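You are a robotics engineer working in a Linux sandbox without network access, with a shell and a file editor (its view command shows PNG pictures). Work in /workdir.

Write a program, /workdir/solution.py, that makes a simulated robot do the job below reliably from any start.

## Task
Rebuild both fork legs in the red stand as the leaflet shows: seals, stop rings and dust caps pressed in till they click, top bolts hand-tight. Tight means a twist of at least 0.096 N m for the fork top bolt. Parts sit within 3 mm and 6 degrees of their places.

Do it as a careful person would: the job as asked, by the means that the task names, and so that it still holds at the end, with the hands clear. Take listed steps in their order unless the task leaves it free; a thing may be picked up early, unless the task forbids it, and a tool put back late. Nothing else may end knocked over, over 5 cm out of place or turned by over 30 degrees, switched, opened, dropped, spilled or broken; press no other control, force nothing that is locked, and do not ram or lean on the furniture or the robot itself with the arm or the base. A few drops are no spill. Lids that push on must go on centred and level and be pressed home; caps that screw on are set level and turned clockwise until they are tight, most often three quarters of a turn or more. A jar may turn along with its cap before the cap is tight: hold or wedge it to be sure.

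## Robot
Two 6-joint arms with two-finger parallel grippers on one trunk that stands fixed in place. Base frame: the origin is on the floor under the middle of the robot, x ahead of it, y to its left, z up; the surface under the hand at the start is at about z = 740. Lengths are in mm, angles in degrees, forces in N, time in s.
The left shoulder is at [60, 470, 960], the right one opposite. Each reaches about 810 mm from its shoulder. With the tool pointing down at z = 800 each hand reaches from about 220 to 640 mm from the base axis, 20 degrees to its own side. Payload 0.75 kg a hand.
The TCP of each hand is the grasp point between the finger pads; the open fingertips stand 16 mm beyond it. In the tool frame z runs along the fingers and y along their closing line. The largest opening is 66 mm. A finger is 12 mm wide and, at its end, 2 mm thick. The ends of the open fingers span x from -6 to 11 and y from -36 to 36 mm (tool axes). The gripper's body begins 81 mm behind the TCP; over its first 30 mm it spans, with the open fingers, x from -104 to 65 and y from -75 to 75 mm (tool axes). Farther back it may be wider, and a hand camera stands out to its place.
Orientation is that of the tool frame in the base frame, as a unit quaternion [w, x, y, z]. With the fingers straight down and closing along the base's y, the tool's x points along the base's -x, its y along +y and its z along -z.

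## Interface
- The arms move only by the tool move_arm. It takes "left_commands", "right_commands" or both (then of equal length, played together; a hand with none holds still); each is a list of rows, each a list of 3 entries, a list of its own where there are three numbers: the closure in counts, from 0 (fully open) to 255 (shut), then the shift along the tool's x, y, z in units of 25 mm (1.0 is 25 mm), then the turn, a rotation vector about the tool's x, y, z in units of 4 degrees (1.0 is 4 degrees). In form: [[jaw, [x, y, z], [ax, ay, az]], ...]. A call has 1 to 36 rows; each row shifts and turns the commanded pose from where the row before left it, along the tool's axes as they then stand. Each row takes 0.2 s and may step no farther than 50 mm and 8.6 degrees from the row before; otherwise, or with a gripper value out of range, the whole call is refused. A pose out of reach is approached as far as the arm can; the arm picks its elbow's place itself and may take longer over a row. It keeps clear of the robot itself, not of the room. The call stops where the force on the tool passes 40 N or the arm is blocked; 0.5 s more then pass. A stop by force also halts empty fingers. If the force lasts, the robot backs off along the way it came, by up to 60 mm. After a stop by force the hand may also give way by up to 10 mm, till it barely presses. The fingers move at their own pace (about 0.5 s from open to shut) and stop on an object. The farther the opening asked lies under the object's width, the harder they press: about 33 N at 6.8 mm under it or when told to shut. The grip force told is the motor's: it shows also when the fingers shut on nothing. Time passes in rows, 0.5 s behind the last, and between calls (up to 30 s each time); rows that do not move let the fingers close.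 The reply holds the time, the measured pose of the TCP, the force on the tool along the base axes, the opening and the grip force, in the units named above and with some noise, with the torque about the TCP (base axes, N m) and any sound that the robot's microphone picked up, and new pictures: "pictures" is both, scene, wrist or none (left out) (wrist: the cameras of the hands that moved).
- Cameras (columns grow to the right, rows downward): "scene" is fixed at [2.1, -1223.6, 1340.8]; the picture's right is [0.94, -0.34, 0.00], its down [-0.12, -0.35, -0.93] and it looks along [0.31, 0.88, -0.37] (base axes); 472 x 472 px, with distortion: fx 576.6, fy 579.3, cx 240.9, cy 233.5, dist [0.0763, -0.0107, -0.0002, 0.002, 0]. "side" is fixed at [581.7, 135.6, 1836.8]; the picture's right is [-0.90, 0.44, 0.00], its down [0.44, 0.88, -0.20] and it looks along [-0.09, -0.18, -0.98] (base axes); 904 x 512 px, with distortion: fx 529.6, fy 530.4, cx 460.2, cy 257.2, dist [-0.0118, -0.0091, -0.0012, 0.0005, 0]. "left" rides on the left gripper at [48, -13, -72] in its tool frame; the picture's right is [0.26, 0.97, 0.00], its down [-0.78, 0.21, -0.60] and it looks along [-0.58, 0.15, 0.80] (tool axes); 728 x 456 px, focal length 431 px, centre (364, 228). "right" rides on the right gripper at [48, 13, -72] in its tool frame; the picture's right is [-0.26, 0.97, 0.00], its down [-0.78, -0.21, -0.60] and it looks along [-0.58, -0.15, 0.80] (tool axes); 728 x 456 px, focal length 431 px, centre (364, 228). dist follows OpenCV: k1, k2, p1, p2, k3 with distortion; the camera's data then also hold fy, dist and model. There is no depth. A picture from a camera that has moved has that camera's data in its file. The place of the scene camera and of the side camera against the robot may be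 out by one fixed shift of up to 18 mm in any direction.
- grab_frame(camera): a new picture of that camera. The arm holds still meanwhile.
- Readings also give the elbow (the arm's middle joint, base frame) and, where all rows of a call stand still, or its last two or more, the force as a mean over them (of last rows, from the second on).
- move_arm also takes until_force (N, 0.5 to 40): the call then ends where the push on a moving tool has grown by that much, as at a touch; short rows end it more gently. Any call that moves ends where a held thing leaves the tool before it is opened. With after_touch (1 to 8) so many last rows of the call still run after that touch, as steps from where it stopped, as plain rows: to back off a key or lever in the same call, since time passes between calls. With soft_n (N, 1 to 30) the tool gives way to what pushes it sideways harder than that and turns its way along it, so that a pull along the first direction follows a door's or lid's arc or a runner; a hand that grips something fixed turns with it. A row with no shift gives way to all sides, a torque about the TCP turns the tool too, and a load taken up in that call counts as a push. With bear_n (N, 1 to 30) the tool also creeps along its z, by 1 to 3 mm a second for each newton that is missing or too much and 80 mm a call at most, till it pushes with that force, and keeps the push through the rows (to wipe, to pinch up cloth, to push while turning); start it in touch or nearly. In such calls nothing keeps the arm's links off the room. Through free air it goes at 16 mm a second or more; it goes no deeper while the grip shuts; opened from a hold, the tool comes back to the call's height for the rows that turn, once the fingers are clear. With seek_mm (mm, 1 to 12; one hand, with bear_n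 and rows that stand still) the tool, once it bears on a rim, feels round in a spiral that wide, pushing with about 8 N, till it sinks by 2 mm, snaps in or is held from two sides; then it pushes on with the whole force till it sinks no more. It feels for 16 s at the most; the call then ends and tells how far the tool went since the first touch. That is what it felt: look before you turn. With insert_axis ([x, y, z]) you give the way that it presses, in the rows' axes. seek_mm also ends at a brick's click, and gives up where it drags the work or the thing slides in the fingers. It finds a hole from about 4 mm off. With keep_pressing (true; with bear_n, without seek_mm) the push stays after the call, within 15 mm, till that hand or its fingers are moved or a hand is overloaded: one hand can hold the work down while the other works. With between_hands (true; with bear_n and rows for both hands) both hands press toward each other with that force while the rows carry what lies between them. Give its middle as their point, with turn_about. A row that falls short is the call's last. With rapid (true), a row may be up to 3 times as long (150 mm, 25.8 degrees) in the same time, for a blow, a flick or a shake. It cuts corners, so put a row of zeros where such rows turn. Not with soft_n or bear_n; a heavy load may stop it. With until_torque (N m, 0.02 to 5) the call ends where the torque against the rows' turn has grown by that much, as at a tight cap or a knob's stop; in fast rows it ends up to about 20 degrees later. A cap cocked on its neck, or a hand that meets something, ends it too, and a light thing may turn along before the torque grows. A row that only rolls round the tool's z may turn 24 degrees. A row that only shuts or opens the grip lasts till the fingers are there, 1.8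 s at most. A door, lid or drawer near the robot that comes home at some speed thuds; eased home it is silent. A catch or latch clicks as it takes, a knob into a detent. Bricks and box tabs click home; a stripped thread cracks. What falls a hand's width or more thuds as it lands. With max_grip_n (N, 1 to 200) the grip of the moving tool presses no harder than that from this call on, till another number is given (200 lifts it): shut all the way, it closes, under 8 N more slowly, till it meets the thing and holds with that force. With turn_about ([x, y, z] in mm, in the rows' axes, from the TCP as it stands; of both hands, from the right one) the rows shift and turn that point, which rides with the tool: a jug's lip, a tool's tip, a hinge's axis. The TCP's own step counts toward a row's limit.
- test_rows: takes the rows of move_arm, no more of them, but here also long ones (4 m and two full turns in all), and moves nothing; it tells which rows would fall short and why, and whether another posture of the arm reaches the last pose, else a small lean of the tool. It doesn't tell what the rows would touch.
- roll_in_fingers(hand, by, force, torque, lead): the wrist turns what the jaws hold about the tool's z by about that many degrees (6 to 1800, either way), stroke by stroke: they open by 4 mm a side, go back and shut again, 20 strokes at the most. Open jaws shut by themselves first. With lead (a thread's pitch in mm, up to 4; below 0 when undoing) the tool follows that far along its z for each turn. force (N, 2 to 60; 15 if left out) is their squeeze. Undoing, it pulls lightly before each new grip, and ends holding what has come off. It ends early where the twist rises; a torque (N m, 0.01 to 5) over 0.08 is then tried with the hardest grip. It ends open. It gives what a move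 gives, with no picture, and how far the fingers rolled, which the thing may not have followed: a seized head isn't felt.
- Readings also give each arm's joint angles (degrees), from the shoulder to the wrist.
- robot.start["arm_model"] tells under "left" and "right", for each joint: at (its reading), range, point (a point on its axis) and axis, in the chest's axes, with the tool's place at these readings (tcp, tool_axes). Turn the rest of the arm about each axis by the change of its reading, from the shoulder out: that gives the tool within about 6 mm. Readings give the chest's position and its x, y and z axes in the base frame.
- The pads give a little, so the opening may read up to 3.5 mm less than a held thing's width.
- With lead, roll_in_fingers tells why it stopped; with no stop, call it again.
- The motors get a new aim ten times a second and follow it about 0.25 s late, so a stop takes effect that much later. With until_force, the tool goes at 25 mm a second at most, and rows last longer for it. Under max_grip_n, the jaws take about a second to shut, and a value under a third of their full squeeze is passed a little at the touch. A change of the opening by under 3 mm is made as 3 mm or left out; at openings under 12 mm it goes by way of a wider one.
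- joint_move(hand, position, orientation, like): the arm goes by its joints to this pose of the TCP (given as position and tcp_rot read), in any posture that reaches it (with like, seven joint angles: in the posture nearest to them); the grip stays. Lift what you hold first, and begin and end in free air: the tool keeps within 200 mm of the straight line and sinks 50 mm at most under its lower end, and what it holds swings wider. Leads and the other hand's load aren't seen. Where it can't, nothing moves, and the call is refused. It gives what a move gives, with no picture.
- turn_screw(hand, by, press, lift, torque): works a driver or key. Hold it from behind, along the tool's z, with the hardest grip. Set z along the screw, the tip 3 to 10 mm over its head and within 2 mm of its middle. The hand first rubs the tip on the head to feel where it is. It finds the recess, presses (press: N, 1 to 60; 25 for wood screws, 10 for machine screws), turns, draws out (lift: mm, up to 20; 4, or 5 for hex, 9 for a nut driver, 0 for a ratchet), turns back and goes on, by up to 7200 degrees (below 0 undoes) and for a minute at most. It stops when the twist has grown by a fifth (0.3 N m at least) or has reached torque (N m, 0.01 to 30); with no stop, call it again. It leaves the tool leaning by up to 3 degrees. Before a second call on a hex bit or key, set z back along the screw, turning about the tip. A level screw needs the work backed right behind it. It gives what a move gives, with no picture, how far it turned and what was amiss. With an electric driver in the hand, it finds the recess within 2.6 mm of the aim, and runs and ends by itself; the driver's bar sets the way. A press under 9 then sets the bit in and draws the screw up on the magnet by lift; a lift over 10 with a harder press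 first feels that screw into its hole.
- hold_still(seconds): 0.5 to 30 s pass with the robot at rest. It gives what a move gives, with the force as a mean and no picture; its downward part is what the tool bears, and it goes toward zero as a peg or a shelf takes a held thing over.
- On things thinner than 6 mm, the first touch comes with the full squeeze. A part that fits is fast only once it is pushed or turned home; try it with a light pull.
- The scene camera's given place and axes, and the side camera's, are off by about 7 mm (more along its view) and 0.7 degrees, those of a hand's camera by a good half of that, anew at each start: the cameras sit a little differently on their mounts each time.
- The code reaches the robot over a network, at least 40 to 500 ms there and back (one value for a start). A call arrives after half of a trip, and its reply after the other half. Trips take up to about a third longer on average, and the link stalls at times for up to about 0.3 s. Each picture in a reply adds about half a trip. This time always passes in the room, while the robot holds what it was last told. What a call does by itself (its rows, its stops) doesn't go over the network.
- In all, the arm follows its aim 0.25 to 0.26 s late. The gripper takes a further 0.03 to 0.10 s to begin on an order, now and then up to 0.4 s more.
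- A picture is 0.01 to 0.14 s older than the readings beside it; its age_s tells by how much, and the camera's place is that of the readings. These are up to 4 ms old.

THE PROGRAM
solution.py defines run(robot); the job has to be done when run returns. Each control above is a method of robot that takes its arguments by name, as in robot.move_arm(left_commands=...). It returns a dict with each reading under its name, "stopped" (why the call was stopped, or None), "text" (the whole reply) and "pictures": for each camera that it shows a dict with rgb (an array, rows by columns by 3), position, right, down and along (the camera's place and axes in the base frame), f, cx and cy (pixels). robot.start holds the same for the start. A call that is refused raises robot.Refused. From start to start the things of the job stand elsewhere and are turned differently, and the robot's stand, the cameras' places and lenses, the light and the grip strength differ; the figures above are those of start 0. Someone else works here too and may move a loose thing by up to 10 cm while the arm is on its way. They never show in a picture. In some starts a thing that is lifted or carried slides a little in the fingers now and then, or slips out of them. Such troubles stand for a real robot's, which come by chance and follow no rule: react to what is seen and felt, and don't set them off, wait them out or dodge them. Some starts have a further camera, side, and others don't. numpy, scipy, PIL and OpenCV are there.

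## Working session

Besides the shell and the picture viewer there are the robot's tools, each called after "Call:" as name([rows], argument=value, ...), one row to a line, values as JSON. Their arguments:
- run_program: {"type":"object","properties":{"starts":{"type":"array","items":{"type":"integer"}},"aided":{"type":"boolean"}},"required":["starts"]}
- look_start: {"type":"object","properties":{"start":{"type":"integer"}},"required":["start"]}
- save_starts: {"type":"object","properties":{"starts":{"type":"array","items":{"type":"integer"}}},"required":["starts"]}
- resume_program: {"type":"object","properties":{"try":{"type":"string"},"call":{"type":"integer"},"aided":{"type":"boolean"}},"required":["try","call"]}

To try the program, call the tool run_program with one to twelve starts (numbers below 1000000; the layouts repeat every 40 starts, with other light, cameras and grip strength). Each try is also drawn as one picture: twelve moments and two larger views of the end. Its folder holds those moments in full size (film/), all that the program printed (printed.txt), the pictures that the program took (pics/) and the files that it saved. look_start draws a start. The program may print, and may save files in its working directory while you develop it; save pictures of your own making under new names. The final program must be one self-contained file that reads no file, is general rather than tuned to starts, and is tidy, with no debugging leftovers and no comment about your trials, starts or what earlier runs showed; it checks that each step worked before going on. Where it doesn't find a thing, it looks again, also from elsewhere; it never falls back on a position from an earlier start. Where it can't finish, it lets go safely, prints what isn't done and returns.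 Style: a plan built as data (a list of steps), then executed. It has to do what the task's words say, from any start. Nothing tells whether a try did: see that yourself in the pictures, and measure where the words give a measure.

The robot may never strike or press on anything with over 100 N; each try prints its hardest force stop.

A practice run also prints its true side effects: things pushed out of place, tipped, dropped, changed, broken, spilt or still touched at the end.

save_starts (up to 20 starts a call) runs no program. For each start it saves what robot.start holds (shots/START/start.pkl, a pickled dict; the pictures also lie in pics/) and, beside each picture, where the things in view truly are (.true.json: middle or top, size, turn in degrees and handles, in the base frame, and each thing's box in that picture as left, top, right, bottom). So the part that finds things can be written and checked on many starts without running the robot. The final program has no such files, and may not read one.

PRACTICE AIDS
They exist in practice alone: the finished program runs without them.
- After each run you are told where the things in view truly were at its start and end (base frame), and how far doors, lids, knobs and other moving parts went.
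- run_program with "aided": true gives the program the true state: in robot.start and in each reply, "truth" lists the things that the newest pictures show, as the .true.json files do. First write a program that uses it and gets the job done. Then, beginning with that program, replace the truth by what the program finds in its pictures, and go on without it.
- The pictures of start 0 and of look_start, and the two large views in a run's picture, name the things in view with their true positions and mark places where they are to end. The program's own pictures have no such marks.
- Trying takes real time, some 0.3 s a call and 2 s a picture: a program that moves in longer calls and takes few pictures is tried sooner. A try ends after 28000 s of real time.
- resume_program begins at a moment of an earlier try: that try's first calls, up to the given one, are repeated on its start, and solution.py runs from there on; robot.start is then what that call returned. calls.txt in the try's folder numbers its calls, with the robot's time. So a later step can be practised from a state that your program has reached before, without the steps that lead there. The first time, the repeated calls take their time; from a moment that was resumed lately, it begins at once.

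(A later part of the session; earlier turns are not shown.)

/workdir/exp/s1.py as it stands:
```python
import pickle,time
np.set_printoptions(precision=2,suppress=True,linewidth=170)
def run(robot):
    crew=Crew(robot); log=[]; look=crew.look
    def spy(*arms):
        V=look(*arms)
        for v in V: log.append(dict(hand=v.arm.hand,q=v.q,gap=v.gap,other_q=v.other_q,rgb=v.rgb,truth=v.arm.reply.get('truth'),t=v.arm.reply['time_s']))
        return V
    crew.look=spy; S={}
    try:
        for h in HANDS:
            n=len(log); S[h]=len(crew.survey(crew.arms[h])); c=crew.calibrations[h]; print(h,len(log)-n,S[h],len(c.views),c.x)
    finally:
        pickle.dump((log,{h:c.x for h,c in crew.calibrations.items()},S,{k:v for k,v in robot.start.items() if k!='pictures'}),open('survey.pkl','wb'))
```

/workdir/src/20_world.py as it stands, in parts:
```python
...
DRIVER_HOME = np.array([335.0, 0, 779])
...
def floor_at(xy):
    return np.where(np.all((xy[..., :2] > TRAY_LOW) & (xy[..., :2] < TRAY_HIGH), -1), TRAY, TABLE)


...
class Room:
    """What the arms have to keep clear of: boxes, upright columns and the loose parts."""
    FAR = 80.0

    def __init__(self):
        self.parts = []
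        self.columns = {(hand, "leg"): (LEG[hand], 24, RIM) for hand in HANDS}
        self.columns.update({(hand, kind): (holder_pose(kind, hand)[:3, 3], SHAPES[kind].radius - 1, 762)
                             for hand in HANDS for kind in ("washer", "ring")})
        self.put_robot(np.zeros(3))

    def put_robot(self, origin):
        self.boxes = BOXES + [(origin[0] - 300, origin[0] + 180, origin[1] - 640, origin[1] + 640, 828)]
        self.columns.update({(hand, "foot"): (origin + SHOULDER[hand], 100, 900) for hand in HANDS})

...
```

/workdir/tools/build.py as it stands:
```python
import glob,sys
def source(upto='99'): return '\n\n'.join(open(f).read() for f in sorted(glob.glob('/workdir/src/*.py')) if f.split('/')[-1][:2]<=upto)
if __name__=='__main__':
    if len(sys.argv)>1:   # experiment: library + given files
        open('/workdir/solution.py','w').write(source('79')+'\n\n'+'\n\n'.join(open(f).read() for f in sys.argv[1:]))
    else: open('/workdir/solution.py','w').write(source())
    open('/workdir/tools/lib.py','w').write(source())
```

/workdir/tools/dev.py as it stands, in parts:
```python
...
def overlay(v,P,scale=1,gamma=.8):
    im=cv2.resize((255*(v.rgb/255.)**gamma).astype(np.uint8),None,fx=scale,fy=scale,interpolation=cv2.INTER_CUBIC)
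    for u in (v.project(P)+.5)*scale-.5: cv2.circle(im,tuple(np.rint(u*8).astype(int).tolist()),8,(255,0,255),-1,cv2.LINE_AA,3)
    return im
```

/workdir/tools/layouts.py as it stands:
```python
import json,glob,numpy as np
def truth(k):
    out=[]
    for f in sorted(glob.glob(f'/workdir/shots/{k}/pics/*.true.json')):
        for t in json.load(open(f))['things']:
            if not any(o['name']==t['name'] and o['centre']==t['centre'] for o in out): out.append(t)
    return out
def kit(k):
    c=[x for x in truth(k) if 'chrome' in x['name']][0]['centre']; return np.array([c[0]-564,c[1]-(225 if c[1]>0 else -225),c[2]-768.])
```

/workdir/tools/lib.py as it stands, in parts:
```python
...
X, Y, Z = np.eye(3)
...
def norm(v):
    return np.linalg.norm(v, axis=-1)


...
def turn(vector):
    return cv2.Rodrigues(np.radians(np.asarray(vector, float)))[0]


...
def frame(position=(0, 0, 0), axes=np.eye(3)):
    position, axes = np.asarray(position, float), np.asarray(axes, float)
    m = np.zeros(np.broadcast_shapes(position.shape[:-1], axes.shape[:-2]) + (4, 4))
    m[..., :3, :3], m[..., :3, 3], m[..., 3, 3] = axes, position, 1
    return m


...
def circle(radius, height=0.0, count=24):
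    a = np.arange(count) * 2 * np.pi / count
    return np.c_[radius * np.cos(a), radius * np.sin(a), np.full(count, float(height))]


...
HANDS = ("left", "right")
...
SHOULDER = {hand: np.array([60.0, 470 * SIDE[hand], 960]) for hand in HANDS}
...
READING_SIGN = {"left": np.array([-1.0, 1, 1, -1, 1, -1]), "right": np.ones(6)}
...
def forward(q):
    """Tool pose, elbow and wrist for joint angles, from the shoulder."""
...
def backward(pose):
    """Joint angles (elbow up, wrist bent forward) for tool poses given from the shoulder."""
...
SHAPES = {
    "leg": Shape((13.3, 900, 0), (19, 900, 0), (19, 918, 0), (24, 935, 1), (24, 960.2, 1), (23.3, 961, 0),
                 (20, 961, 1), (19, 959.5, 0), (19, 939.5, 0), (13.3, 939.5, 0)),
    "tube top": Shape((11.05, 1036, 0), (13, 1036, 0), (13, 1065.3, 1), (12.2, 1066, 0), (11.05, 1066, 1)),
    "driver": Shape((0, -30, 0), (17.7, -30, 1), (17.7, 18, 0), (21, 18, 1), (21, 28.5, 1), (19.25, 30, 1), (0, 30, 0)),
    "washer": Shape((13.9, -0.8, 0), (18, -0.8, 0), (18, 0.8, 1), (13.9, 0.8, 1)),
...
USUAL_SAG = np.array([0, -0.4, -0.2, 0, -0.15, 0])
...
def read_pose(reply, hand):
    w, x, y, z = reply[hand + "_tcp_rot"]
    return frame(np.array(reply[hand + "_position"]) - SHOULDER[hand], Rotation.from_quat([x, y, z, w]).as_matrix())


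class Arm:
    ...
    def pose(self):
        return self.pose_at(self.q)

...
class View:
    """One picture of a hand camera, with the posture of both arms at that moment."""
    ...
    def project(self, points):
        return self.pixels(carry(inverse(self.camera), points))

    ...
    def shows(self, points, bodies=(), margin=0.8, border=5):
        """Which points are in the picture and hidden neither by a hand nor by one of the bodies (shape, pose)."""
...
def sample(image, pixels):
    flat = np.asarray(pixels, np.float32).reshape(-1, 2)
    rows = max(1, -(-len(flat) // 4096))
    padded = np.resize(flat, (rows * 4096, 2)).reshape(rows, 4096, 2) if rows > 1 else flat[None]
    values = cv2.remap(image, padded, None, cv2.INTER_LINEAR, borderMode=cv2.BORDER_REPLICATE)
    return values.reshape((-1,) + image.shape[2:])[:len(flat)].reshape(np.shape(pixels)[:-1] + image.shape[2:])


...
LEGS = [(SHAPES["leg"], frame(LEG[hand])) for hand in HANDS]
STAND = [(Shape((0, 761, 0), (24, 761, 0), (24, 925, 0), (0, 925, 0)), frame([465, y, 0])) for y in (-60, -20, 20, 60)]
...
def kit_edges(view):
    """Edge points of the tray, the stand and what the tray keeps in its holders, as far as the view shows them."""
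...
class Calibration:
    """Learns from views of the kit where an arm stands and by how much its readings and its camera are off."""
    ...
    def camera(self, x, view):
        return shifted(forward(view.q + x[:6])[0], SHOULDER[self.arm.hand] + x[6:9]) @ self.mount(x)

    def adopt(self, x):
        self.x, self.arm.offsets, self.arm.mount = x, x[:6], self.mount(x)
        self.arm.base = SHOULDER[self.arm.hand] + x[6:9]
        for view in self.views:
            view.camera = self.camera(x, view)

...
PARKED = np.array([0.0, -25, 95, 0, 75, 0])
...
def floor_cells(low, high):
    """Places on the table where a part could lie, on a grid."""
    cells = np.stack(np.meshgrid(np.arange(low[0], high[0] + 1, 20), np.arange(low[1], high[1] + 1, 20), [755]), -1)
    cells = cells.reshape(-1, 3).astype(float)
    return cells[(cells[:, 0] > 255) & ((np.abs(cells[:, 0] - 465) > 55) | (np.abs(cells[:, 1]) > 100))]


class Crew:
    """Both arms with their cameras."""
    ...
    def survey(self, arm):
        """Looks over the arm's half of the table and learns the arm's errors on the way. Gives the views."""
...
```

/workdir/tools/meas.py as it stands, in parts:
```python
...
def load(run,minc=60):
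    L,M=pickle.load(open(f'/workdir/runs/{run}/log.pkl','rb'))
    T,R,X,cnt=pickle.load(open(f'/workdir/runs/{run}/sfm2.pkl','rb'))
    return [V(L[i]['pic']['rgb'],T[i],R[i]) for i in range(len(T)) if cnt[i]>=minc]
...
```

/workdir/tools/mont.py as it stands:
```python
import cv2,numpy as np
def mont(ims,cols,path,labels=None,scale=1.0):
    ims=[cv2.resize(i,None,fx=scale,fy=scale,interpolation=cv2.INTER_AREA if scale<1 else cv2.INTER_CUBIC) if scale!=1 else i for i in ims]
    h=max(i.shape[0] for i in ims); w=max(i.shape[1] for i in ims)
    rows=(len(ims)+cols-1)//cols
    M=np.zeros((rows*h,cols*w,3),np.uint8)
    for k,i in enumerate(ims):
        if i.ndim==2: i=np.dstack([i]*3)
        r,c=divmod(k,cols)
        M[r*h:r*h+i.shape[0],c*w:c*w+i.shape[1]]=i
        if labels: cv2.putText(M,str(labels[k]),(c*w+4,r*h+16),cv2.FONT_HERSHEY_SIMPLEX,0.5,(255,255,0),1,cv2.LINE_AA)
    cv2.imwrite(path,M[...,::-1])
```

```bash
cd /workdir && sed -i 's/FAR = 80.0/FAR = 110.0/' src/20_world.py && cat > tools/fakebot.py <<'EOF'
exec(open('/workdir/tools/dev.py').read())
from layouts import *
class FakeBot:
    """kinematics only"""
    Refused=RuntimeError
    def __init__(s,k):
        s.start=pickle.load(open(f'/workdir/shots/{k}/start.pkl','rb')); s.pose={h:read_pose(s.start,h) for h in HANDS}; s.jaw={h:0 for h in HANDS}; s.t=0; s.calls=0; s.pics=0
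    def move_arm(s,pictures=None,**kw):
        r=dict(stopped=None,text='',pictures={}); s.calls+=1; n=0
        for h in HANDS:
            for jaw,d,w in kw.get(h+'_commands',[]):
                p=s.pose[h]; s.pose[h]=frame(p[:3,3]+p[:3,:3]@np.array(d)*25,p[:3,:3]@turn(np.array(w)*4.)); s.jaw[h]=jaw
            n=max(n,len(kw.get(h+'_commands',[])))
            q=backward(s.pose[h])-USUAL_SAG; p=forward(q)[0]; x,y,z,w=Rotation.from_matrix(p[:3,:3]).as_quat(); j=q*READING_SIGN[h]
            r.update({h+'_position':p[:3,3]+SHOULDER[h],h+'_tcp_rot':[w,x,y,z],h+'_finger_gap':66*(1-s.jaw[h]/255),h+'_joint angles':[j[0],j[1],0,*j[2:]],h+'_contact_force':[0,0,0]})
            if pictures and h+'_commands' in kw: r['pictures'][h]=s.start['pictures'][h]; s.pics+=1
        s.t+=.2*n+.8; r['time_s']=s.t; return r
if __name__=='__main__':
  for k in map(int,sys.argv[1:]):
    d=kit(k); bot=FakeBot(k); crew=Crew(bot); t0=time.time()
    def add(self,view,slack):
        self.views.append(view); self.adopt(np.r_[np.zeros(6),-d,np.zeros(6)]); print('  ',view.arm.hand,view.q.round(),view.camera[:3,3].round(),'%.1f'%(time.time()-t0)); return True
    Calibration.add=add; Calibration.refine=lambda s:1
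    for h in HANDS: crew.survey(crew.arms[h])
    print(k,d,bot.t,bot.calls,bot.pics,time.time()-t0)
EOF
OMP_NUM_THREADS=1 timeout 300 python3 tools/fakebot.py 0 10
```

```text
   left [-48.  15.  68.  -8.  79. -66.] [ 321.   80. 1155.] 0.1
   left [-51.  19.  80.  -1.  93. -48.] [ 279.  128. 1056.] 0.3
   left [-30.  28.  71.  14. 105. -14.] [ 407.  274. 1044.] 0.4
   left [ -63.    1.  109.    2.   42. -139.] [ 244.   65. 1066.] 0.5
   left [-22.  35.  68. -44.  61. -56.] [ 524.  159. 1042.] 0.7
   left [-25.  12.  93.  -0.  95. -46.] [ 353.  284. 1053.] 0.8
   left [-47.  20.  88. -38.  66. -48.] [ 288.   65. 1057.] 0.8
   left [-31. -18. 124.  -8.  83.   4.] [ 203.  352. 1065.] 0.9
   left [-41.  14. 122. -26.  32.  64.] [301. 247. 885.] 1.1
   left [-58.   1. 103.  45.  39. 120.] [ 371.  127. 1149.] 1.2
   left [-24.  31.  95. -43.  30. 159.] [544. 256. 897.] 1.4
   left [-21.  20. 111. -97.  61.  40.] [ 385.  200. 1004.] 1.4
   right [35.  7. 79. 19. 88. 17.] [ 321. -204. 1155.] 1.5
   right [51. 19. 80.  1. 93. 48.] [ 279. -128. 1056.] 1.7
   right [ 30.  28.  71. -14. 105.  14.] [ 407. -274. 1044.] 1.9
   right [ 63.  10.  94.  -1.  56. 138.] [ 266.  -27. 1069.] 2.0
   right [26. 27. 81. 43. 47. 65.] [ 501. -140. 1042.] 2.1
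   right [ -10.  -32.  136.   -6.   66. -108.] [ 257. -568. 1056.] 2.3
   right [ 57.   8. 105.  16.  33. 110.] [ 274.  -41. 1057.] 2.4
   right [  39.   41.   49.    5.   62. -145.] [ 566.  -94. 1044.] 2.6
   right [  20.   43.   48.  -36.   91. -133.] [ 634. -379. 1057.] 2.7
   right [ 24.  28. 112.  53.  60. -42.] [ 322. -251.  884.] 2.9
   right [ 67.  20.  72. -44.  80. -51.] [ 337. -113. 1134.] 2.9
   right [ 31.  28. 121. 151.  32. -29.] [ 427. -177.  911.] 3.2
   right [ 23.  25. 121. 127.  70.  26.] [ 432. -216. 1009.] 3.2
0 [0. 0. 0.] 154.39999999999998 54 25 3.211146831512451
   left [-43.  14.  69. -13.  81. -48.] [ 184.  169. 1155.] 0.1
   left [ -35.   21.   77.   -9.   63. -108.] [ 306.  167. 1069.] 0.2
   left [-12.  38.  57. -29.  63. -79.] [ 463.  302. 1057.] 0.4
   left [-33.  35.  62. -36.  75. -53.] [ 286.  140. 1057.] 0.5
   left [ -25.   49.   48.  -31.   37. -139.] [ 519.  198. 1032.] 0.5
   left [ -4.  -3. 113.  12.  54. 101.] [ 278.  563. 1053.] 0.6
   left [-24.  50.  40.  11.  48. 164.] [ 552.  276. 1051.] 0.7
   left [-73.  36.  67.  41.  53. 158.] [ 159.  -46. 1042.] 0.8
   left [-40.  25.  84.  30. 104.  42.] [ 240.  340. 1051.] 0.9
   left [ -11.   44.   52.  -13.   42. -161.] [ 566.  377. 1051.] 1.0
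   left [-21.  39. 104. -91.  50.   1.] [286. 237. 888.] 1.2
   left [ -38.   24.   71.  -14.   35. -117.] [ 352.  118. 1142.] 1.2
   left [ -23.   51.   75.  -98.   22. -113.] [497. 259. 886.] 1.3
   left [ -33.   33.   96. -153.   36.  -66.] [ 406.  212. 1000.] 1.4
   right [14.  9. 87. 41. 64. 65.] [ 314. -198. 1155.] 1.5
   right [ 35.  37.  50.  -3. 104.  31.] [ 279. -128. 1056.] 1.6
   right [-13.  31.  65.  19.  91. -20.] [ 346. -483. 1043.] 1.8
   right [ 42.  20.  79.   7.  62. 115.] [ 266.  -27. 1069.] 1.9
   right [16. 41. 64. 51. 45. 63.] [ 463. -151. 1022.] 2.0
   right [ -7.   8.  97.  -9.  67. -91.] [ 300. -533. 1056.] 2.1
   right [37. 19. 88. 28. 46. 85.] [ 274.  -41. 1057.] 2.2
   right [ 8. 14. 87.  6. 89. 76.] [ 304. -300. 1056.] 2.3
   right [ 59.  45.  75. -84.  53. -69.] [313.   8. 978.] 2.4
   right [  17.   30.   76.  -21.   33. -150.] [ 503. -292. 1051.] 2.6
   right [ 13.  62.  38.  58.  48. 149.] [ 583. -208.  957.] 2.7
   right [ 10.  32. 121. 101.  51. -15.] [ 265. -226.  888.] 2.9
   right [  48.   22.   72.  -46.   55. -115.] [ 352.  -83. 1149.] 3.0
   right [  20.   44.   71.   18.   32. -119.] [ 484. -245.  897.] 3.2
   right [  41.   22.  108. -145.   30. -117.] [ 304.  -61. 1004.] 3.3
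10 [150. -50.   0.] 200.4 65 29 3.2516472339630127
```

```bash
cd /workdir && python3 tools/build.py exp/s1.py
```

```text
(no output)
```

Call:
run_program(starts=[3,10,22,28], aided=true)

```text
start 3: the program ran to its end; ended at 232 s after 64 calls; force stops 0; side effects: none; picture: runs/040_start3/film.png
truly, at the start (base frame, mm): backing washer middle [327.0, 135.0, 764.0], turned -90.0 degrees; chrome fork tube middle [564.0, 225.0, 768.0], turned 0.0 degrees; damper rod middle [394.0, 180.0, 761.0], turned 0.0 degrees; short fork spring middle [504.0, 200.0, 764.0], turned 0.0 degrees; spring spacer middle [466.0, 234.0, 762.0], turned 117.0 degrees; backing washer middle [327.0, -135.0, 764.0], turned -90.0 degrees; chrome fork tube middle [564.0, -225.0, 768.0], turned -180.0 degrees; damper rod middle [394.0, -180.0, 761.0], turned 180.0 degrees; short fork spring middle [504.0, -200.0, 764.0], turned 180.0 degrees; spring spacer middle [438.0, -262.0, 762.0], turned 146.0 degrees; fork oil seal middle [323.0, -90.0, 754.0], turned -45.0 degrees; wire stop ring middle [327.0, 270.0, 764.0], turned -90.0 degrees; fork dust cap middle [338.0, 65.0, 757.0], turned 22.0 degrees; fork top bolt middle [633.0, -24.0, 753.0], turned 93.0 degrees; fork oil seal middle [337.0, -177.0, 754.0], turned -84.0 degrees; wire stop ring middle [327.0, -270.0, 764.0], turned -90.0 degrees
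truly, at the end (base frame, mm): backing washer middle [327.0, 135.0, 764.0], turned -90.0 degrees; chrome fork tube middle [564.0, 225.0, 768.0], turned 0.0 degrees; damper rod middle [394.0, 180.0, 761.0], turned 0.0 degrees; short fork spring middle [504.0, 200.0, 764.0], turned 0.0 degrees; spring spacer middle [466.0, 234.0, 762.0], turned 117.0 degrees; backing washer middle [327.0, -135.0, 764.0], turned -90.0 degrees; chrome fork tube middle [564.0, -225.0, 768.0], turned -180.0 degrees; damper rod middle [394.0, -180.0, 761.0], turned 180.0 degrees; short fork spring middle [504.0, -200.0, 764.0], turned 180.0 degrees; spring spacer middle [438.0, -262.0, 762.0], turned 146.0 degrees; fork oil seal middle [323.0, -90.0, 754.0], turned -45.0 degrees; wire stop ring middle [327.0, 270.0, 764.0], turned -90.0 degrees; fork dust cap middle [338.0, 65.0, 757.0], turned 22.0 degrees; fork top bolt middle [633.0, -24.0, 753.0], turned 93.0 degrees; fork oil seal middle [337.0, -177.0, 754.0], turned -84.0 degrees; wire stop ring middle [327.0, -270.0, 764.0], turned -90.0 degrees
left 15 10 15 [ 0.09 -0.22  0.24  0.05  1.72  0.39  6.55 -0.73 -0.75  1.7  -4.06 -7.07 -0.27  0.07 -0.23]
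right 14 9 13 [-0.93 -0.27  0.02  2.92  1.11  0.52  3.13 -1.49 -0.62 -1.03 -2.81 -8.6  -0.01 -0.26  0.2 ]

start 10: the program ran to its end; ended at 223 s after 63 calls; force stops 0; side effects: none; picture: runs/040_start10/film.png
truly, at the start (base frame, mm): backing washer middle [477.0, 85.0, 764.0], turned -90.0 degrees; chrome fork tube middle [714.0, 175.0, 768.0], turned 0.0 degrees; damper rod middle [544.0, 130.0, 761.0], turned 0.0 degrees; short fork spring middle [654.0, 150.0, 764.0], turned 0.0 degrees; spring spacer middle [626.0, 285.0, 762.0], turned 176.0 degrees; backing washer middle [477.0, -185.0, 764.0], turned -90.0 degrees; chrome fork tube middle [714.0, -275.0, 768.0], turned -180.0 degrees; damper rod middle [544.0, -230.0, 761.0], turned 180.0 degrees; short fork spring middle [654.0, -250.0, 764.0], turned -180.0 degrees; spring spacer middle [407.0, -269.0, 750.0], turned 92.0 degrees; fork oil seal middle [431.0, 140.0, 751.0], turned 75.0 degrees; wire stop ring middle [477.0, 220.0, 764.0], turned -90.0 degrees; fork dust cap middle [456.0, 305.0, 757.0], turned 61.0 degrees; fork top bolt middle [562.0, 299.0, 761.0], turned 95.0 degrees; fork oil seal middle [593.0, -215.0, 754.0], turned 36.0 degrees; wire stop ring middle [477.0, -320.0, 764.0], turned -90.0 degrees
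truly, at the end (base frame, mm): backing washer middle [477.0, 85.0, 764.0], turned -90.0 degrees; chrome fork tube middle [714.0, 175.0, 768.0], turned 0.0 degrees; damper rod middle [544.0, 130.0, 761.0], turned 0.0 degrees; short fork spring middle [654.0, 150.0, 764.0], turned 0.0 degrees; spring spacer middle [626.0, 285.0, 762.0], turned 176.0 degrees; backing washer middle [477.0, -185.0, 764.0], turned -90.0 degrees; chrome fork tube middle [714.0, -275.0, 768.0], turned -180.0 degrees; damper rod middle [544.0, -230.0, 761.0], turned 180.0 degrees; short fork spring middle [654.0, -250.0, 764.0], turned -180.0 degrees; spring spacer middle [407.0, -269.0, 750.0], turned 92.0 degrees; fork oil seal middle [431.0, 140.0, 751.0], turned 75.0 degrees; wire stop ring middle [477.0, 220.0, 764.0], turned -90.0 degrees; fork dust cap middle [456.0, 305.0, 757.0], turned 61.0 degrees; fork top bolt middle [562.0, 299.0, 761.0], turned 95.0 degrees; fork oil seal middle [593.0, -215.0, 754.0], turned 36.0 degrees; wire stop ring middle [477.0, -320.0, 764.0], turned -90.0 degrees
left 13 8 12 [   1.02   -0.09    0.13   -2.77    2.23   -0.12 -142.24   50.89    1.16   -2.14    0.08   -3.07   -0.07    0.15   -0.33]
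right 15 9 15 [   0.      0.08   -0.05    0.05   -1.08    3.29 -153.54   49.61    0.81   -0.      0.6     1.78   -0.29   -0.46    0.75]

start 22: the program ran to its end; ended at 221 s after 68 calls; force stops 0; side effects: none; picture: runs/040_start22/film.png
truly, at the start (base frame, mm): backing washer middle [477.0, 85.0, 764.0], turned -90.0 degrees; chrome fork tube middle [714.0, 175.0, 768.0], turned 0.0 degrees; damper rod middle [544.0, 130.0, 761.0], turned 0.0 degrees; short fork spring middle [654.0, 150.0, 764.0], turned 0.0 degrees; spring spacer middle [576.0, 248.0, 762.0], turned -78.0 degrees; backing washer middle [477.0, -185.0, 764.0], turned -90.0 degrees; chrome fork tube middle [714.0, -275.0, 768.0], turned -180.0 degrees; damper rod middle [544.0, -230.0, 761.0], turned 180.0 degrees; short fork spring middle [654.0, -250.0, 764.0], turned 180.0 degrees; spring spacer middle [425.0, -426.0, 753.0], turned -172.0 degrees; fork oil seal middle [479.0, -125.0, 754.0], turned -131.0 degrees; wire stop ring middle [477.0, 220.0, 764.0], turned -90.0 degrees; fork dust cap middle [487.0, 22.0, 757.0], turned 118.0 degrees; fork top bolt middle [627.0, 243.0, 761.0], turned 14.0 degrees; fork oil seal middle [599.0, -255.0, 754.0], turned 145.0 degrees; wire stop ring middle [477.0, -320.0, 764.0], turned -90.0 degrees
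truly, at the end (base frame, mm): backing washer middle [477.0, 85.0, 764.0], turned -90.0 degrees; chrome fork tube middle [714.0, 175.0, 768.0], turned 0.0 degrees; damper rod middle [544.0, 130.0, 761.0], turned 0.0 degrees; short fork spring middle [654.0, 150.0, 764.0], turned 0.0 degrees; spring spacer middle [576.0, 248.0, 762.0], turned -78.0 degrees; backing washer middle [477.0, -185.0, 764.0], turned -90.0 degrees; chrome fork tube middle [714.0, -275.0, 768.0], turned -180.0 degrees; damper rod middle [544.0, -230.0, 761.0], turned 180.0 degrees; short fork spring middle [654.0, -250.0, 764.0], turned 180.0 degrees; spring spacer middle [425.0, -426.0, 753.0], turned -172.0 degrees; fork oil seal middle [479.0, -125.0, 754.0], turned -131.0 degrees; wire stop ring middle [477.0, 220.0, 764.0], turned -90.0 degrees; fork dust cap middle [487.0, 22.0, 757.0], turned 118.0 degrees; fork top bolt middle [627.0, 243.0, 761.0], turned 14.0 degrees; fork oil seal middle [599.0, -255.0, 754.0], turned 145.0 degrees; wire stop ring middle [477.0, -320.0, 764.0], turned -90.0 degrees
left 16 10 15 [  -0.84    0.64   -0.98    3.03   -2.17    1.97 -160.75   47.34   -0.4     0.44   -1.98    4.15    0.26    0.13   -0.34]
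right 15 9 15 [   0.24   -0.08    0.12   -0.68   -0.16    0.48 -149.76   50.22   -0.41   -5.03   -0.75   -4.37   -0.51   -0.43   -0.21]

start 28: the program ran to its end; ended at 237 s after 66 calls; force stops 0; side effects: none; picture: runs/040_start28/film.png
truly, at the start (base frame, mm): backing washer middle [427.0, 85.0, 764.0], turned -90.0 degrees; chrome fork tube middle [664.0, 175.0, 768.0], turned 0.0 degrees; damper rod middle [494.0, 130.0, 761.0], turned 0.0 degrees; short fork spring middle [604.0, 150.0, 764.0], turned 0.0 degrees; spring spacer middle [535.0, 110.0, 762.0], turned -21.0 degrees; backing washer middle [427.0, -185.0, 764.0], turned -90.0 degrees; chrome fork tube middle [664.0, -275.0, 768.0], turned -180.0 degrees; damper rod middle [494.0, -230.0, 761.0], turned 180.0 degrees; short fork spring middle [604.0, -250.0, 764.0], turned 180.0 degrees; spring spacer middle [722.0, -289.0, 750.0], turned 87.0 degrees; fork oil seal middle [462.0, 28.0, 754.0], turned 86.0 degrees; wire stop ring middle [427.0, 220.0, 764.0], turned -90.0 degrees; fork dust cap middle [393.0, 281.0, 757.0], turned 93.0 degrees; fork top bolt middle [491.0, 241.0, 761.0], turned -143.0 degrees; fork oil seal middle [396.0, -402.0, 754.0], turned 117.0 degrees; wire stop ring middle [427.0, -320.0, 764.0], turned -90.0 degrees
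truly, at the end (base frame, mm): backing washer middle [427.0, 85.0, 764.0], turned -90.0 degrees; chrome fork tube middle [664.0, 175.0, 768.0], turned 0.0 degrees; damper rod middle [494.0, 130.0, 761.0], turned 0.0 degrees; short fork spring middle [604.0, 150.0, 764.0], turned 0.0 degrees; spring spacer middle [535.0, 110.0, 762.0], turned -21.0 degrees; backing washer middle [427.0, -185.0, 764.0], turned -90.0 degrees; chrome fork tube middle [664.0, -275.0, 768.0], turned -180.0 degrees; damper rod middle [494.0, -230.0, 761.0], turned 180.0 degrees; short fork spring middle [604.0, -250.0, 764.0], turned 180.0 degrees; spring spacer middle [722.0, -289.0, 750.0], turned 87.0 degrees; fork oil seal middle [462.0, 28.0, 754.0], turned 86.0 degrees; wire stop ring middle [427.0, 220.0, 764.0], turned -90.0 degrees; fork dust cap middle [393.0, 281.0, 757.0], turned 93.0 degrees; fork top bolt middle [491.0, 241.0, 761.0], turned -143.0 degrees; fork oil seal middle [396.0, -402.0, 754.0], turned 117.0 degrees; wire stop ring middle [427.0, -320.0, 764.0], turned -90.0 degrees
left 14 9 14 [   0.15   -0.     -0.04   -0.52   -0.78    1.88 -102.87   50.78    0.08   -1.04   -0.71   -3.35   -0.26    0.16    0.24]
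right 15 9 15 [   0.47    0.29   -0.54   -2.31   -2.7     1.32 -111.45   53.83   -1.11   -1.29    0.74    4.15    0.01   -0.31    0.13]
```

```bash
cd /workdir && cat tools/mont.py && cat > tools/surveys.py <<'EOF'
exec(open('/workdir/tools/fakebot.py').read())
import glob
NAMES={'spring spacer':'spacer','fork oil seal':'seal','fork dust cap':'cap','fork top bolt':'bolt','backing washer':'washer','wire stop ring':'ring','damper rod':'damper','short fork spring':'spring','chrome fork tube':'tube'}
def load(run):
    k=int(run.split('start')[1]); log,X,S,start=pickle.load(open(f'/workdir/runs/{run}/survey.pkl','rb'))
    bot=FakeBot(k%40); crew=Crew(bot); d=kit(k%40); V=[]; T=[]
    for h in HANDS: crew.calibrations[h].adopt(X[h])
    for s in log:
        a=crew.arms[s['hand']]; a.q=s['q']; a.gap=s['gap']; a.other.q=s['other_q']
        V.append(View(a,dict(rgb=s['rgb'],f=430.6,cx=364,cy=228)))
        for t in (s['truth']['things'] if isinstance(s['truth'],dict) else s['truth']) or []:
            c=np.array(t['centre'])-d
            if not any(o['name']==t['name'] and norm(o['c']-c)<3 for o in T): T.append(dict(t,c=c,kind=NAMES.get(t['name'],t['name'])))
    for h in HANDS: crew.arms[h].q=PARKED.copy()
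    crew.room.put_robot(-d)
    return crew,V,T
EOF
cat > /tmp/a.py <<'EOF'
exec(open('/workdir/tools/surveys.py').read())
crew,V,T=load('040_start28')
for t in T: print(t['kind'],t['c'],t['tilt'],t['yaw'])
ims=[cv2.resize(overlay(v,kit_edges(v)[0][::3]),None,fx=.55,fy=.55,interpolation=cv2.INTER_AREA) for v in V[14:26]]
cv2.imwrite('/workdir/view/a.png',np.vstack([np.hstack(ims[i:i+3]) for i in range(0,12,3)])[...,::-1])
EOF
OMP_NUM_THREADS=1 timeout 300 python3 /tmp/a.py
```

```text
import cv2,numpy as np
def mont(ims,cols,path,labels=None,scale=1.0):
    ims=[cv2.resize(i,None,fx=scale,fy=scale,interpolation=cv2.INTER_AREA if scale<1 else cv2.INTER_CUBIC) if scale!=1 else i for i in ims]
    h=max(i.shape[0] for i in ims); w=max(i.shape[1] for i in ims)
    rows=(len(ims)+cols-1)//cols
    M=np.zeros((rows*h,cols*w,3),np.uint8)
    for k,i in enumerate(ims):
        if i.ndim==2: i=np.dstack([i]*3)
        r,c=divmod(k,cols)
        M[r*h:r*h+i.shape[0],c*w:c*w+i.shape[1]]=i
        if labels: cv2.putText(M,str(labels[k]),(c*w+4,r*h+16),cv2.FONT_HERSHEY_SIMPLEX,0.5,(255,255,0),1,cv2.LINE_AA)
    cv2.imwrite(path,M[...,::-1])
washer [327. 135. 764.] 0 -90.0
tube [564. 225. 768.] 90 0.0
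damper [394. 180. 761.] 90 0.0
spring [504. 200. 764.] 90 0.0
spacer [435. 160. 762.] 0 -21.0
washer [ 327. -135.  764.] 0 -90.0
tube [ 564. -225.  768.] 90 -180.0
damper [ 394. -180.  761.] 90 180.0
spring [ 504. -200.  764.] 90 180.0
spacer [ 622. -239.  750.] 90 87.0
seal [362.  78. 754.] 0 86.0
ring [327. 270. 764.] 0 -90.0
cap [293. 331. 757.] 0 93.0
bolt [391. 291. 761.] 0 -143.0
seal [ 296. -352.  754.] 0 117.0
ring [ 327. -270.  764.] 0 -90.0
```

View /workdir/view/a.png

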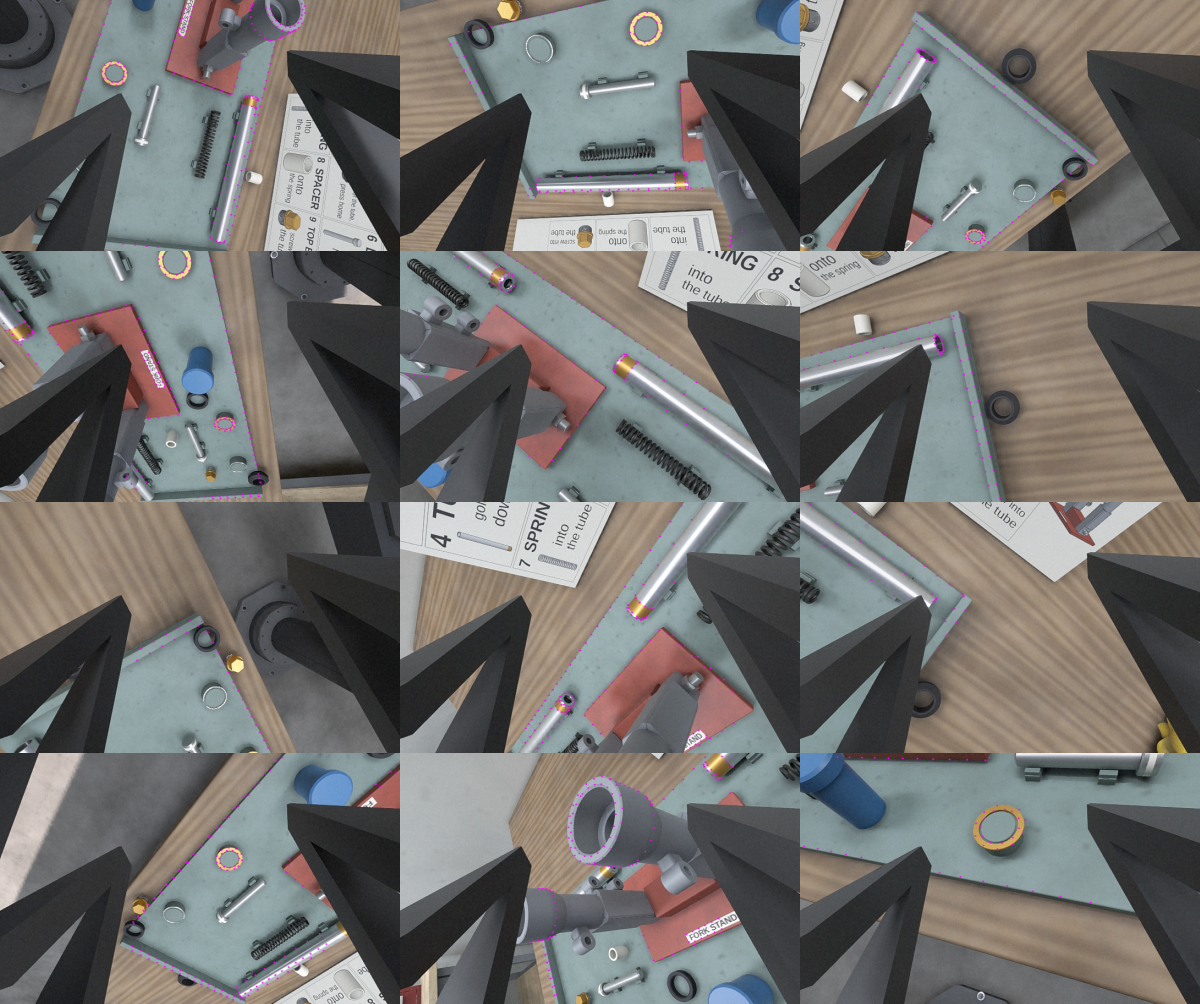

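```bash
cd /workdir && ls -la --time-style=full-iso runs/040_start28 | head; cat > /tmp/a.py <<'EOF'
exec(open('/workdir/tools/surveys.py').read())
for run in ('040_start3','040_start10','040_start22','040_start28'):
  crew,V,T=load(run)
  for h in HANDS:
    out=[]
    for v in V:
        if v.arm.hand!=h: continue
        P=floor_cells((300,-370),(590,370))*[1,1,0]+Z*749; P=P[v.shows(P,STAND+LEGS,3)]
        if len(P)>20: out.append(np.median(sample(v.rgb,v.project(P)),0))
    out=np.array(out); print(run,h,np.median(out,0),out[:,1].astype(int),(out[:,0]/out[:,1]).std().round(3))
EOF
OMP_NUM_THREADS=1 timeout 300 python3 /tmp/a.py
```

```text
total 29516
drwxr-xr-x  4 agent agent     4096 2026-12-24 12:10:01.589543437 +0000 .
drwxr-xr-x 51 agent agent     4096 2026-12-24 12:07:11.341543437 +0000 ..
-rw-r--r--  1 agent agent     1280 1970-01-01 00:00:00.000000000 +0000 calls.txt
drwxr-xr-x  2 agent agent     4096 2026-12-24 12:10:01.553543437 +0000 film
-rw-r--r--  1 agent agent  1172675 1970-01-01 00:00:00.000000000 +0000 film.png
drwxr-xr-x  2 agent agent     4096 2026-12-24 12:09:46.073543437 +0000 pics
-rw-r--r--  1 agent agent      271 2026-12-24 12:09:49.517543437 +0000 printed.txt
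-rw-r--r--  1 agent agent    58889 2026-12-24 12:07:09.856678598 +0000 solution.py
-rw-r--r--  1 agent agent 28962340 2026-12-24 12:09:49.545543437 +0000 survey.pkl
040_start3 left [114.5 133.5 132. ] [130 154 137 144 113 141 120 142 128 147 115 152 125 109] 0.034
040_start3 right [118. 136. 135.] [133 136 130 136 142 137 129 143 136 138 134 128 137] 0.015
040_start10 left [129.5  145.25 140.5 ] [153 146 153 135 161 138 138 150 144 141 115 156] 0.016
040_start10 right [126.   140.   132.75] [149 135 152 139 153 127 133 133 141 142 135 145 105 146] 0.021
040_start22 left [117. 134. 134.] [140 132 142 134 132 124 152 118 117 142 134 142 124 135 102] 0.034
040_start22 right [126. 149. 148.] [149 136 153 149 144 137 153 153 167 141 141 123 151 141 152] 0.02
040_start28 left [139. 157. 156.] [152 156 158 170 148 170 159 157 151 163 140 165 157] 0.014
040_start28 right [115. 136. 137.] [134 142 141 136 129 137 144 145 131 142 145 125 136 102 132] 0.016
```

```bash
cd /workdir && cat > /tmp/a.py <<'EOF'
exec(open('/workdir/tools/surveys.py').read())
rows=[]
for run in ('040_start3','040_start10','040_start22','040_start28'):
  crew,V,T=load(run)
  ims=[]
  for kind in ('seal','cap','spacer','bolt','ring','washer','damper','spring'):
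    C=[]
    for t in T:
        if t['kind']!=kind: continue
        for v in V:
            P=t['c']+circle(22,0,8)
            if v.shows(P,STAND+LEGS).all(): C.append((norm(v.camera[:3,3]-t['c']),v,t))
    C.sort(key=lambda c:c[0]); C=[c for c in C if c[0]>230]
    d,v,t=C[0]; u=v.project(t['c'][None])[0]; r=int(34*430/d)
    im=cv2.getRectSubPix(v.rgb,(2*r,2*r),tuple(map(float,u))); ims.append(cv2.resize(im,(160,160),interpolation=cv2.INTER_CUBIC))
  rows.append(np.hstack(ims))
cv2.imwrite('/workdir/view/a.png',np.vstack(rows)[...,::-1])
EOF
OMP_NUM_THREADS=1 timeout 300 python3 /tmp/a.py
```

```text
(no output)
```

View /workdir/view/a.png

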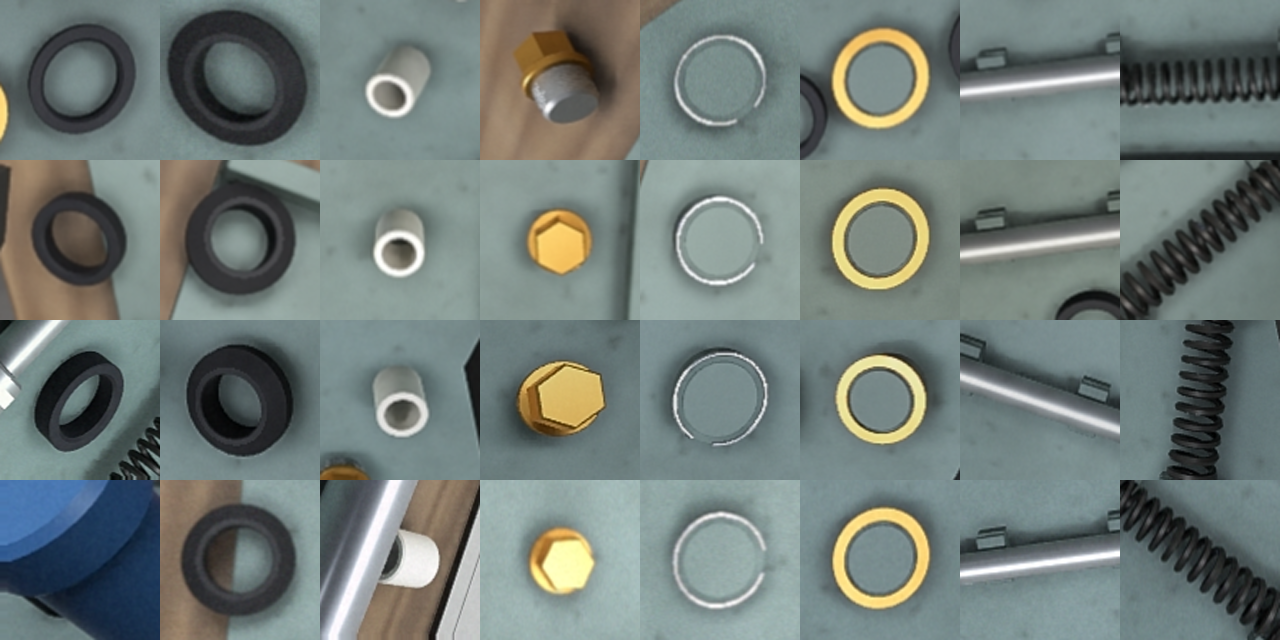

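```bash
cd /workdir && cat > /tmp/a.py <<'EOF'
exec(open('/workdir/tools/surveys.py').read())
import collections
S=collections.defaultdict(list)
for run in ('040_start3','040_start10','040_start22','040_start28'):
  crew,V,T=load(run)
  for v in V:
    P=floor_cells((300,-370),(590,370))*[1,1,0]+Z*749; P=P[v.shows(P,STAND+LEGS,3)]
    if len(P)<20: continue
    g=np.median(sample(v.rgb,v.project(P)),0)/[.865,1,.985]
    P=floor_cells((260,-480),(660,480)); P=P[(floor_at(P[:,:2])<745)&((P[:,0]<615)|(P[:,1]>0))&(np.abs(np.abs(P[:,1])-385)>25)]*[1,1,0]+Z*740; P=P[v.shows(P,STAND+LEGS,3)]
    if len(P)>20: S['wood'+run[9:]].append(np.median(sample(v.rgb,v.project(P)),0)/g); S['woodpx'].append(sample(v.rgb,v.project(P))/g)
    P=floor_cells((300,-370),(590,370))*[1,1,0]+Z*749; P=P[v.shows(P,STAND+LEGS,3)]; S['traypx'].append(sample(cv2.blur(v.rgb,(3,3)),v.project(P))/g)
    for t in T:
        pts={'seal':circle(16.3,2,12),'cap':circle(18.5,1,12),'spacer':circle(9,8,12),'bolt':circle(6,7,12),'washer':circle(16,0.4,12),'ring':circle(17.4,0,12),'damper':np.array([[x,y,0] for x in(-3,0,3) for y in(-20,0,20)]),'spring':np.array([[x,y,0] for x in(-6,0,6) for y in(-20,0,20)])}.get(t['kind'])
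        if pts is None or (t['tilt']>5 and t['kind'] not in('damper','spring')): continue
        P=t['c']+pts; P=P[v.shows(P,STAND+LEGS+[(SHAPES['driver'],frame(DRIVER_HOME))],3)]
        if len(P): S[t['kind']].append(sample(v.rgb,v.project(P))/g)
for k,x in S.items():
    x=np.vstack(x); val=x.mean(1); f=np.c_[val,(x[:,0]-x[:,2])/(x[:,0]+x[:,2]+.1),(2*x[:,1]-x[:,0]-x[:,2])/(x.sum(1)+.1),x[:,1]-x[:,2],(x[:,1]-x[:,0])/(x[:,1]+x[:,0]+.1)]
    print(k,len(x),np.median(x,0)); print('     ',*[np.percentile(f[:,i],[5,25,50,75,95]).round(3).tolist() for i in (0,1,3,4)])
EOF
OMP_NUM_THREADS=1 timeout 300 python3 /tmp/a.py
```

```text
wood3 27 [1.   0.9  0.74]
      [0.768, 0.826, 0.884, 0.948, 1.02] [-0.03, 0.134, 0.157, 0.164, 0.177] [0.04, 0.148, 0.162, 0.176, 0.205] [-0.081, -0.074, -0.059, -0.028, 0.056]
woodpx 6277 [1.   0.91 0.74]
      [0.66, 0.814, 0.895, 0.973, 1.125] [-0.073, 0.128, 0.155, 0.168, 0.187] [0.006, 0.108, 0.152, 0.174, 0.203] [-0.086, -0.073, -0.064, -0.037, 0.084]
traypx 14432 [0.86 1.   0.98]
      [0.384, 0.822, 0.95, 1.003, 1.11] [-0.092, -0.069, -0.062, -0.056, 0.009] [-0.033, 0.007, 0.015, 0.022, 0.042] [0.004, 0.063, 0.069, 0.076, 0.099]
damper 535 [1.11 1.15 1.16]
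      [0.702, 0.876, 1.136, 1.471, 1.731] [-0.049, -0.029, -0.021, -0.009, 0.002] [-0.039, -0.022, -0.009, 0.003, 0.022] [0.0, 0.009, 0.017, 0.023, 0.035]
spacer 399 [1.1  1.11 1.04]
      [0.772, 0.903, 1.082, 1.423, 1.682] [-0.013, 0.01, 0.018, 0.029, 0.049] [0.018, 0.049, 0.061, 0.074, 0.092] [-0.008, -0.001, 0.006, 0.016, 0.028]
spring 474 [0.3  0.32 0.31]
      [0.112, 0.21, 0.31, 0.467, 0.78] [-0.08, -0.05, -0.027, -0.012, 0.014] [-0.01, 0.001, 0.008, 0.014, 0.023] [0.001, 0.022, 0.04, 0.059, 0.09]
ring 470 [1.19 1.24 1.24]
      [0.785, 1.033, 1.222, 1.395, 1.651] [-0.064, -0.038, -0.026, -0.013, 0.002] [-0.034, -0.01, 0.002, 0.014, 0.028] [0.003, 0.015, 0.024, 0.034, 0.069]
washer 735 [1.57 1.32 0.71]
      [0.876, 1.062, 1.206, 1.343, 1.488] [0.183, 0.283, 0.351, 0.405, 0.449] [0.336, 0.498, 0.584, 0.646, 0.703] [-0.133, -0.111, -0.093, -0.056, -0.007]
cap 326 [0.29 0.3  0.32]
      [0.112, 0.265, 0.306, 0.34, 0.428] [-0.071, -0.047, -0.038, -0.029, -0.013] [-0.034, -0.023, -0.018, -0.012, -0.004] [-0.01, 0.004, 0.013, 0.021, 0.039]
seal 634 [0.38 0.4  0.43]
      [0.163, 0.326, 0.404, 0.438, 0.469] [-0.087, -0.066, -0.054, -0.045, -0.033] [-0.044, -0.035, -0.029, -0.022, -0.01] [0.001, 0.012, 0.021, 0.031, 0.053]
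wood10 22 [0.99 0.89 0.72]
      [0.79, 0.834, 0.864, 0.941, 1.028] [0.075, 0.121, 0.137, 0.162, 0.168] [0.089, 0.155, 0.167, 0.182, 0.214] [-0.073, -0.066, -0.042, -0.023, 0.001]
bolt 183 [1.4  1.1  0.57]
      [0.409, 0.728, 1.019, 1.214, 1.355] [0.173, 0.371, 0.426, 0.462, 0.572] [0.318, 0.392, 0.53, 0.64, 0.685] [-0.146, -0.128, -0.119, -0.086, 0.004]
wood22 27 [0.98 0.91 0.76]
      [0.82, 0.855, 0.896, 0.96, 1.046] [-0.044, 0.088, 0.133, 0.15, 0.157] [0.02, 0.141, 0.155, 0.171, 0.191] [-0.067, -0.057, -0.045, -0.011, 0.052]
wood28 25 [0.96 0.91 0.75]
      [0.786, 0.823, 0.877, 0.912, 0.959] [0.016, 0.095, 0.142, 0.154, 0.162] [0.051, 0.139, 0.147, 0.164, 0.185] [-0.074, -0.063, -0.052, -0.016, 0.026]
```

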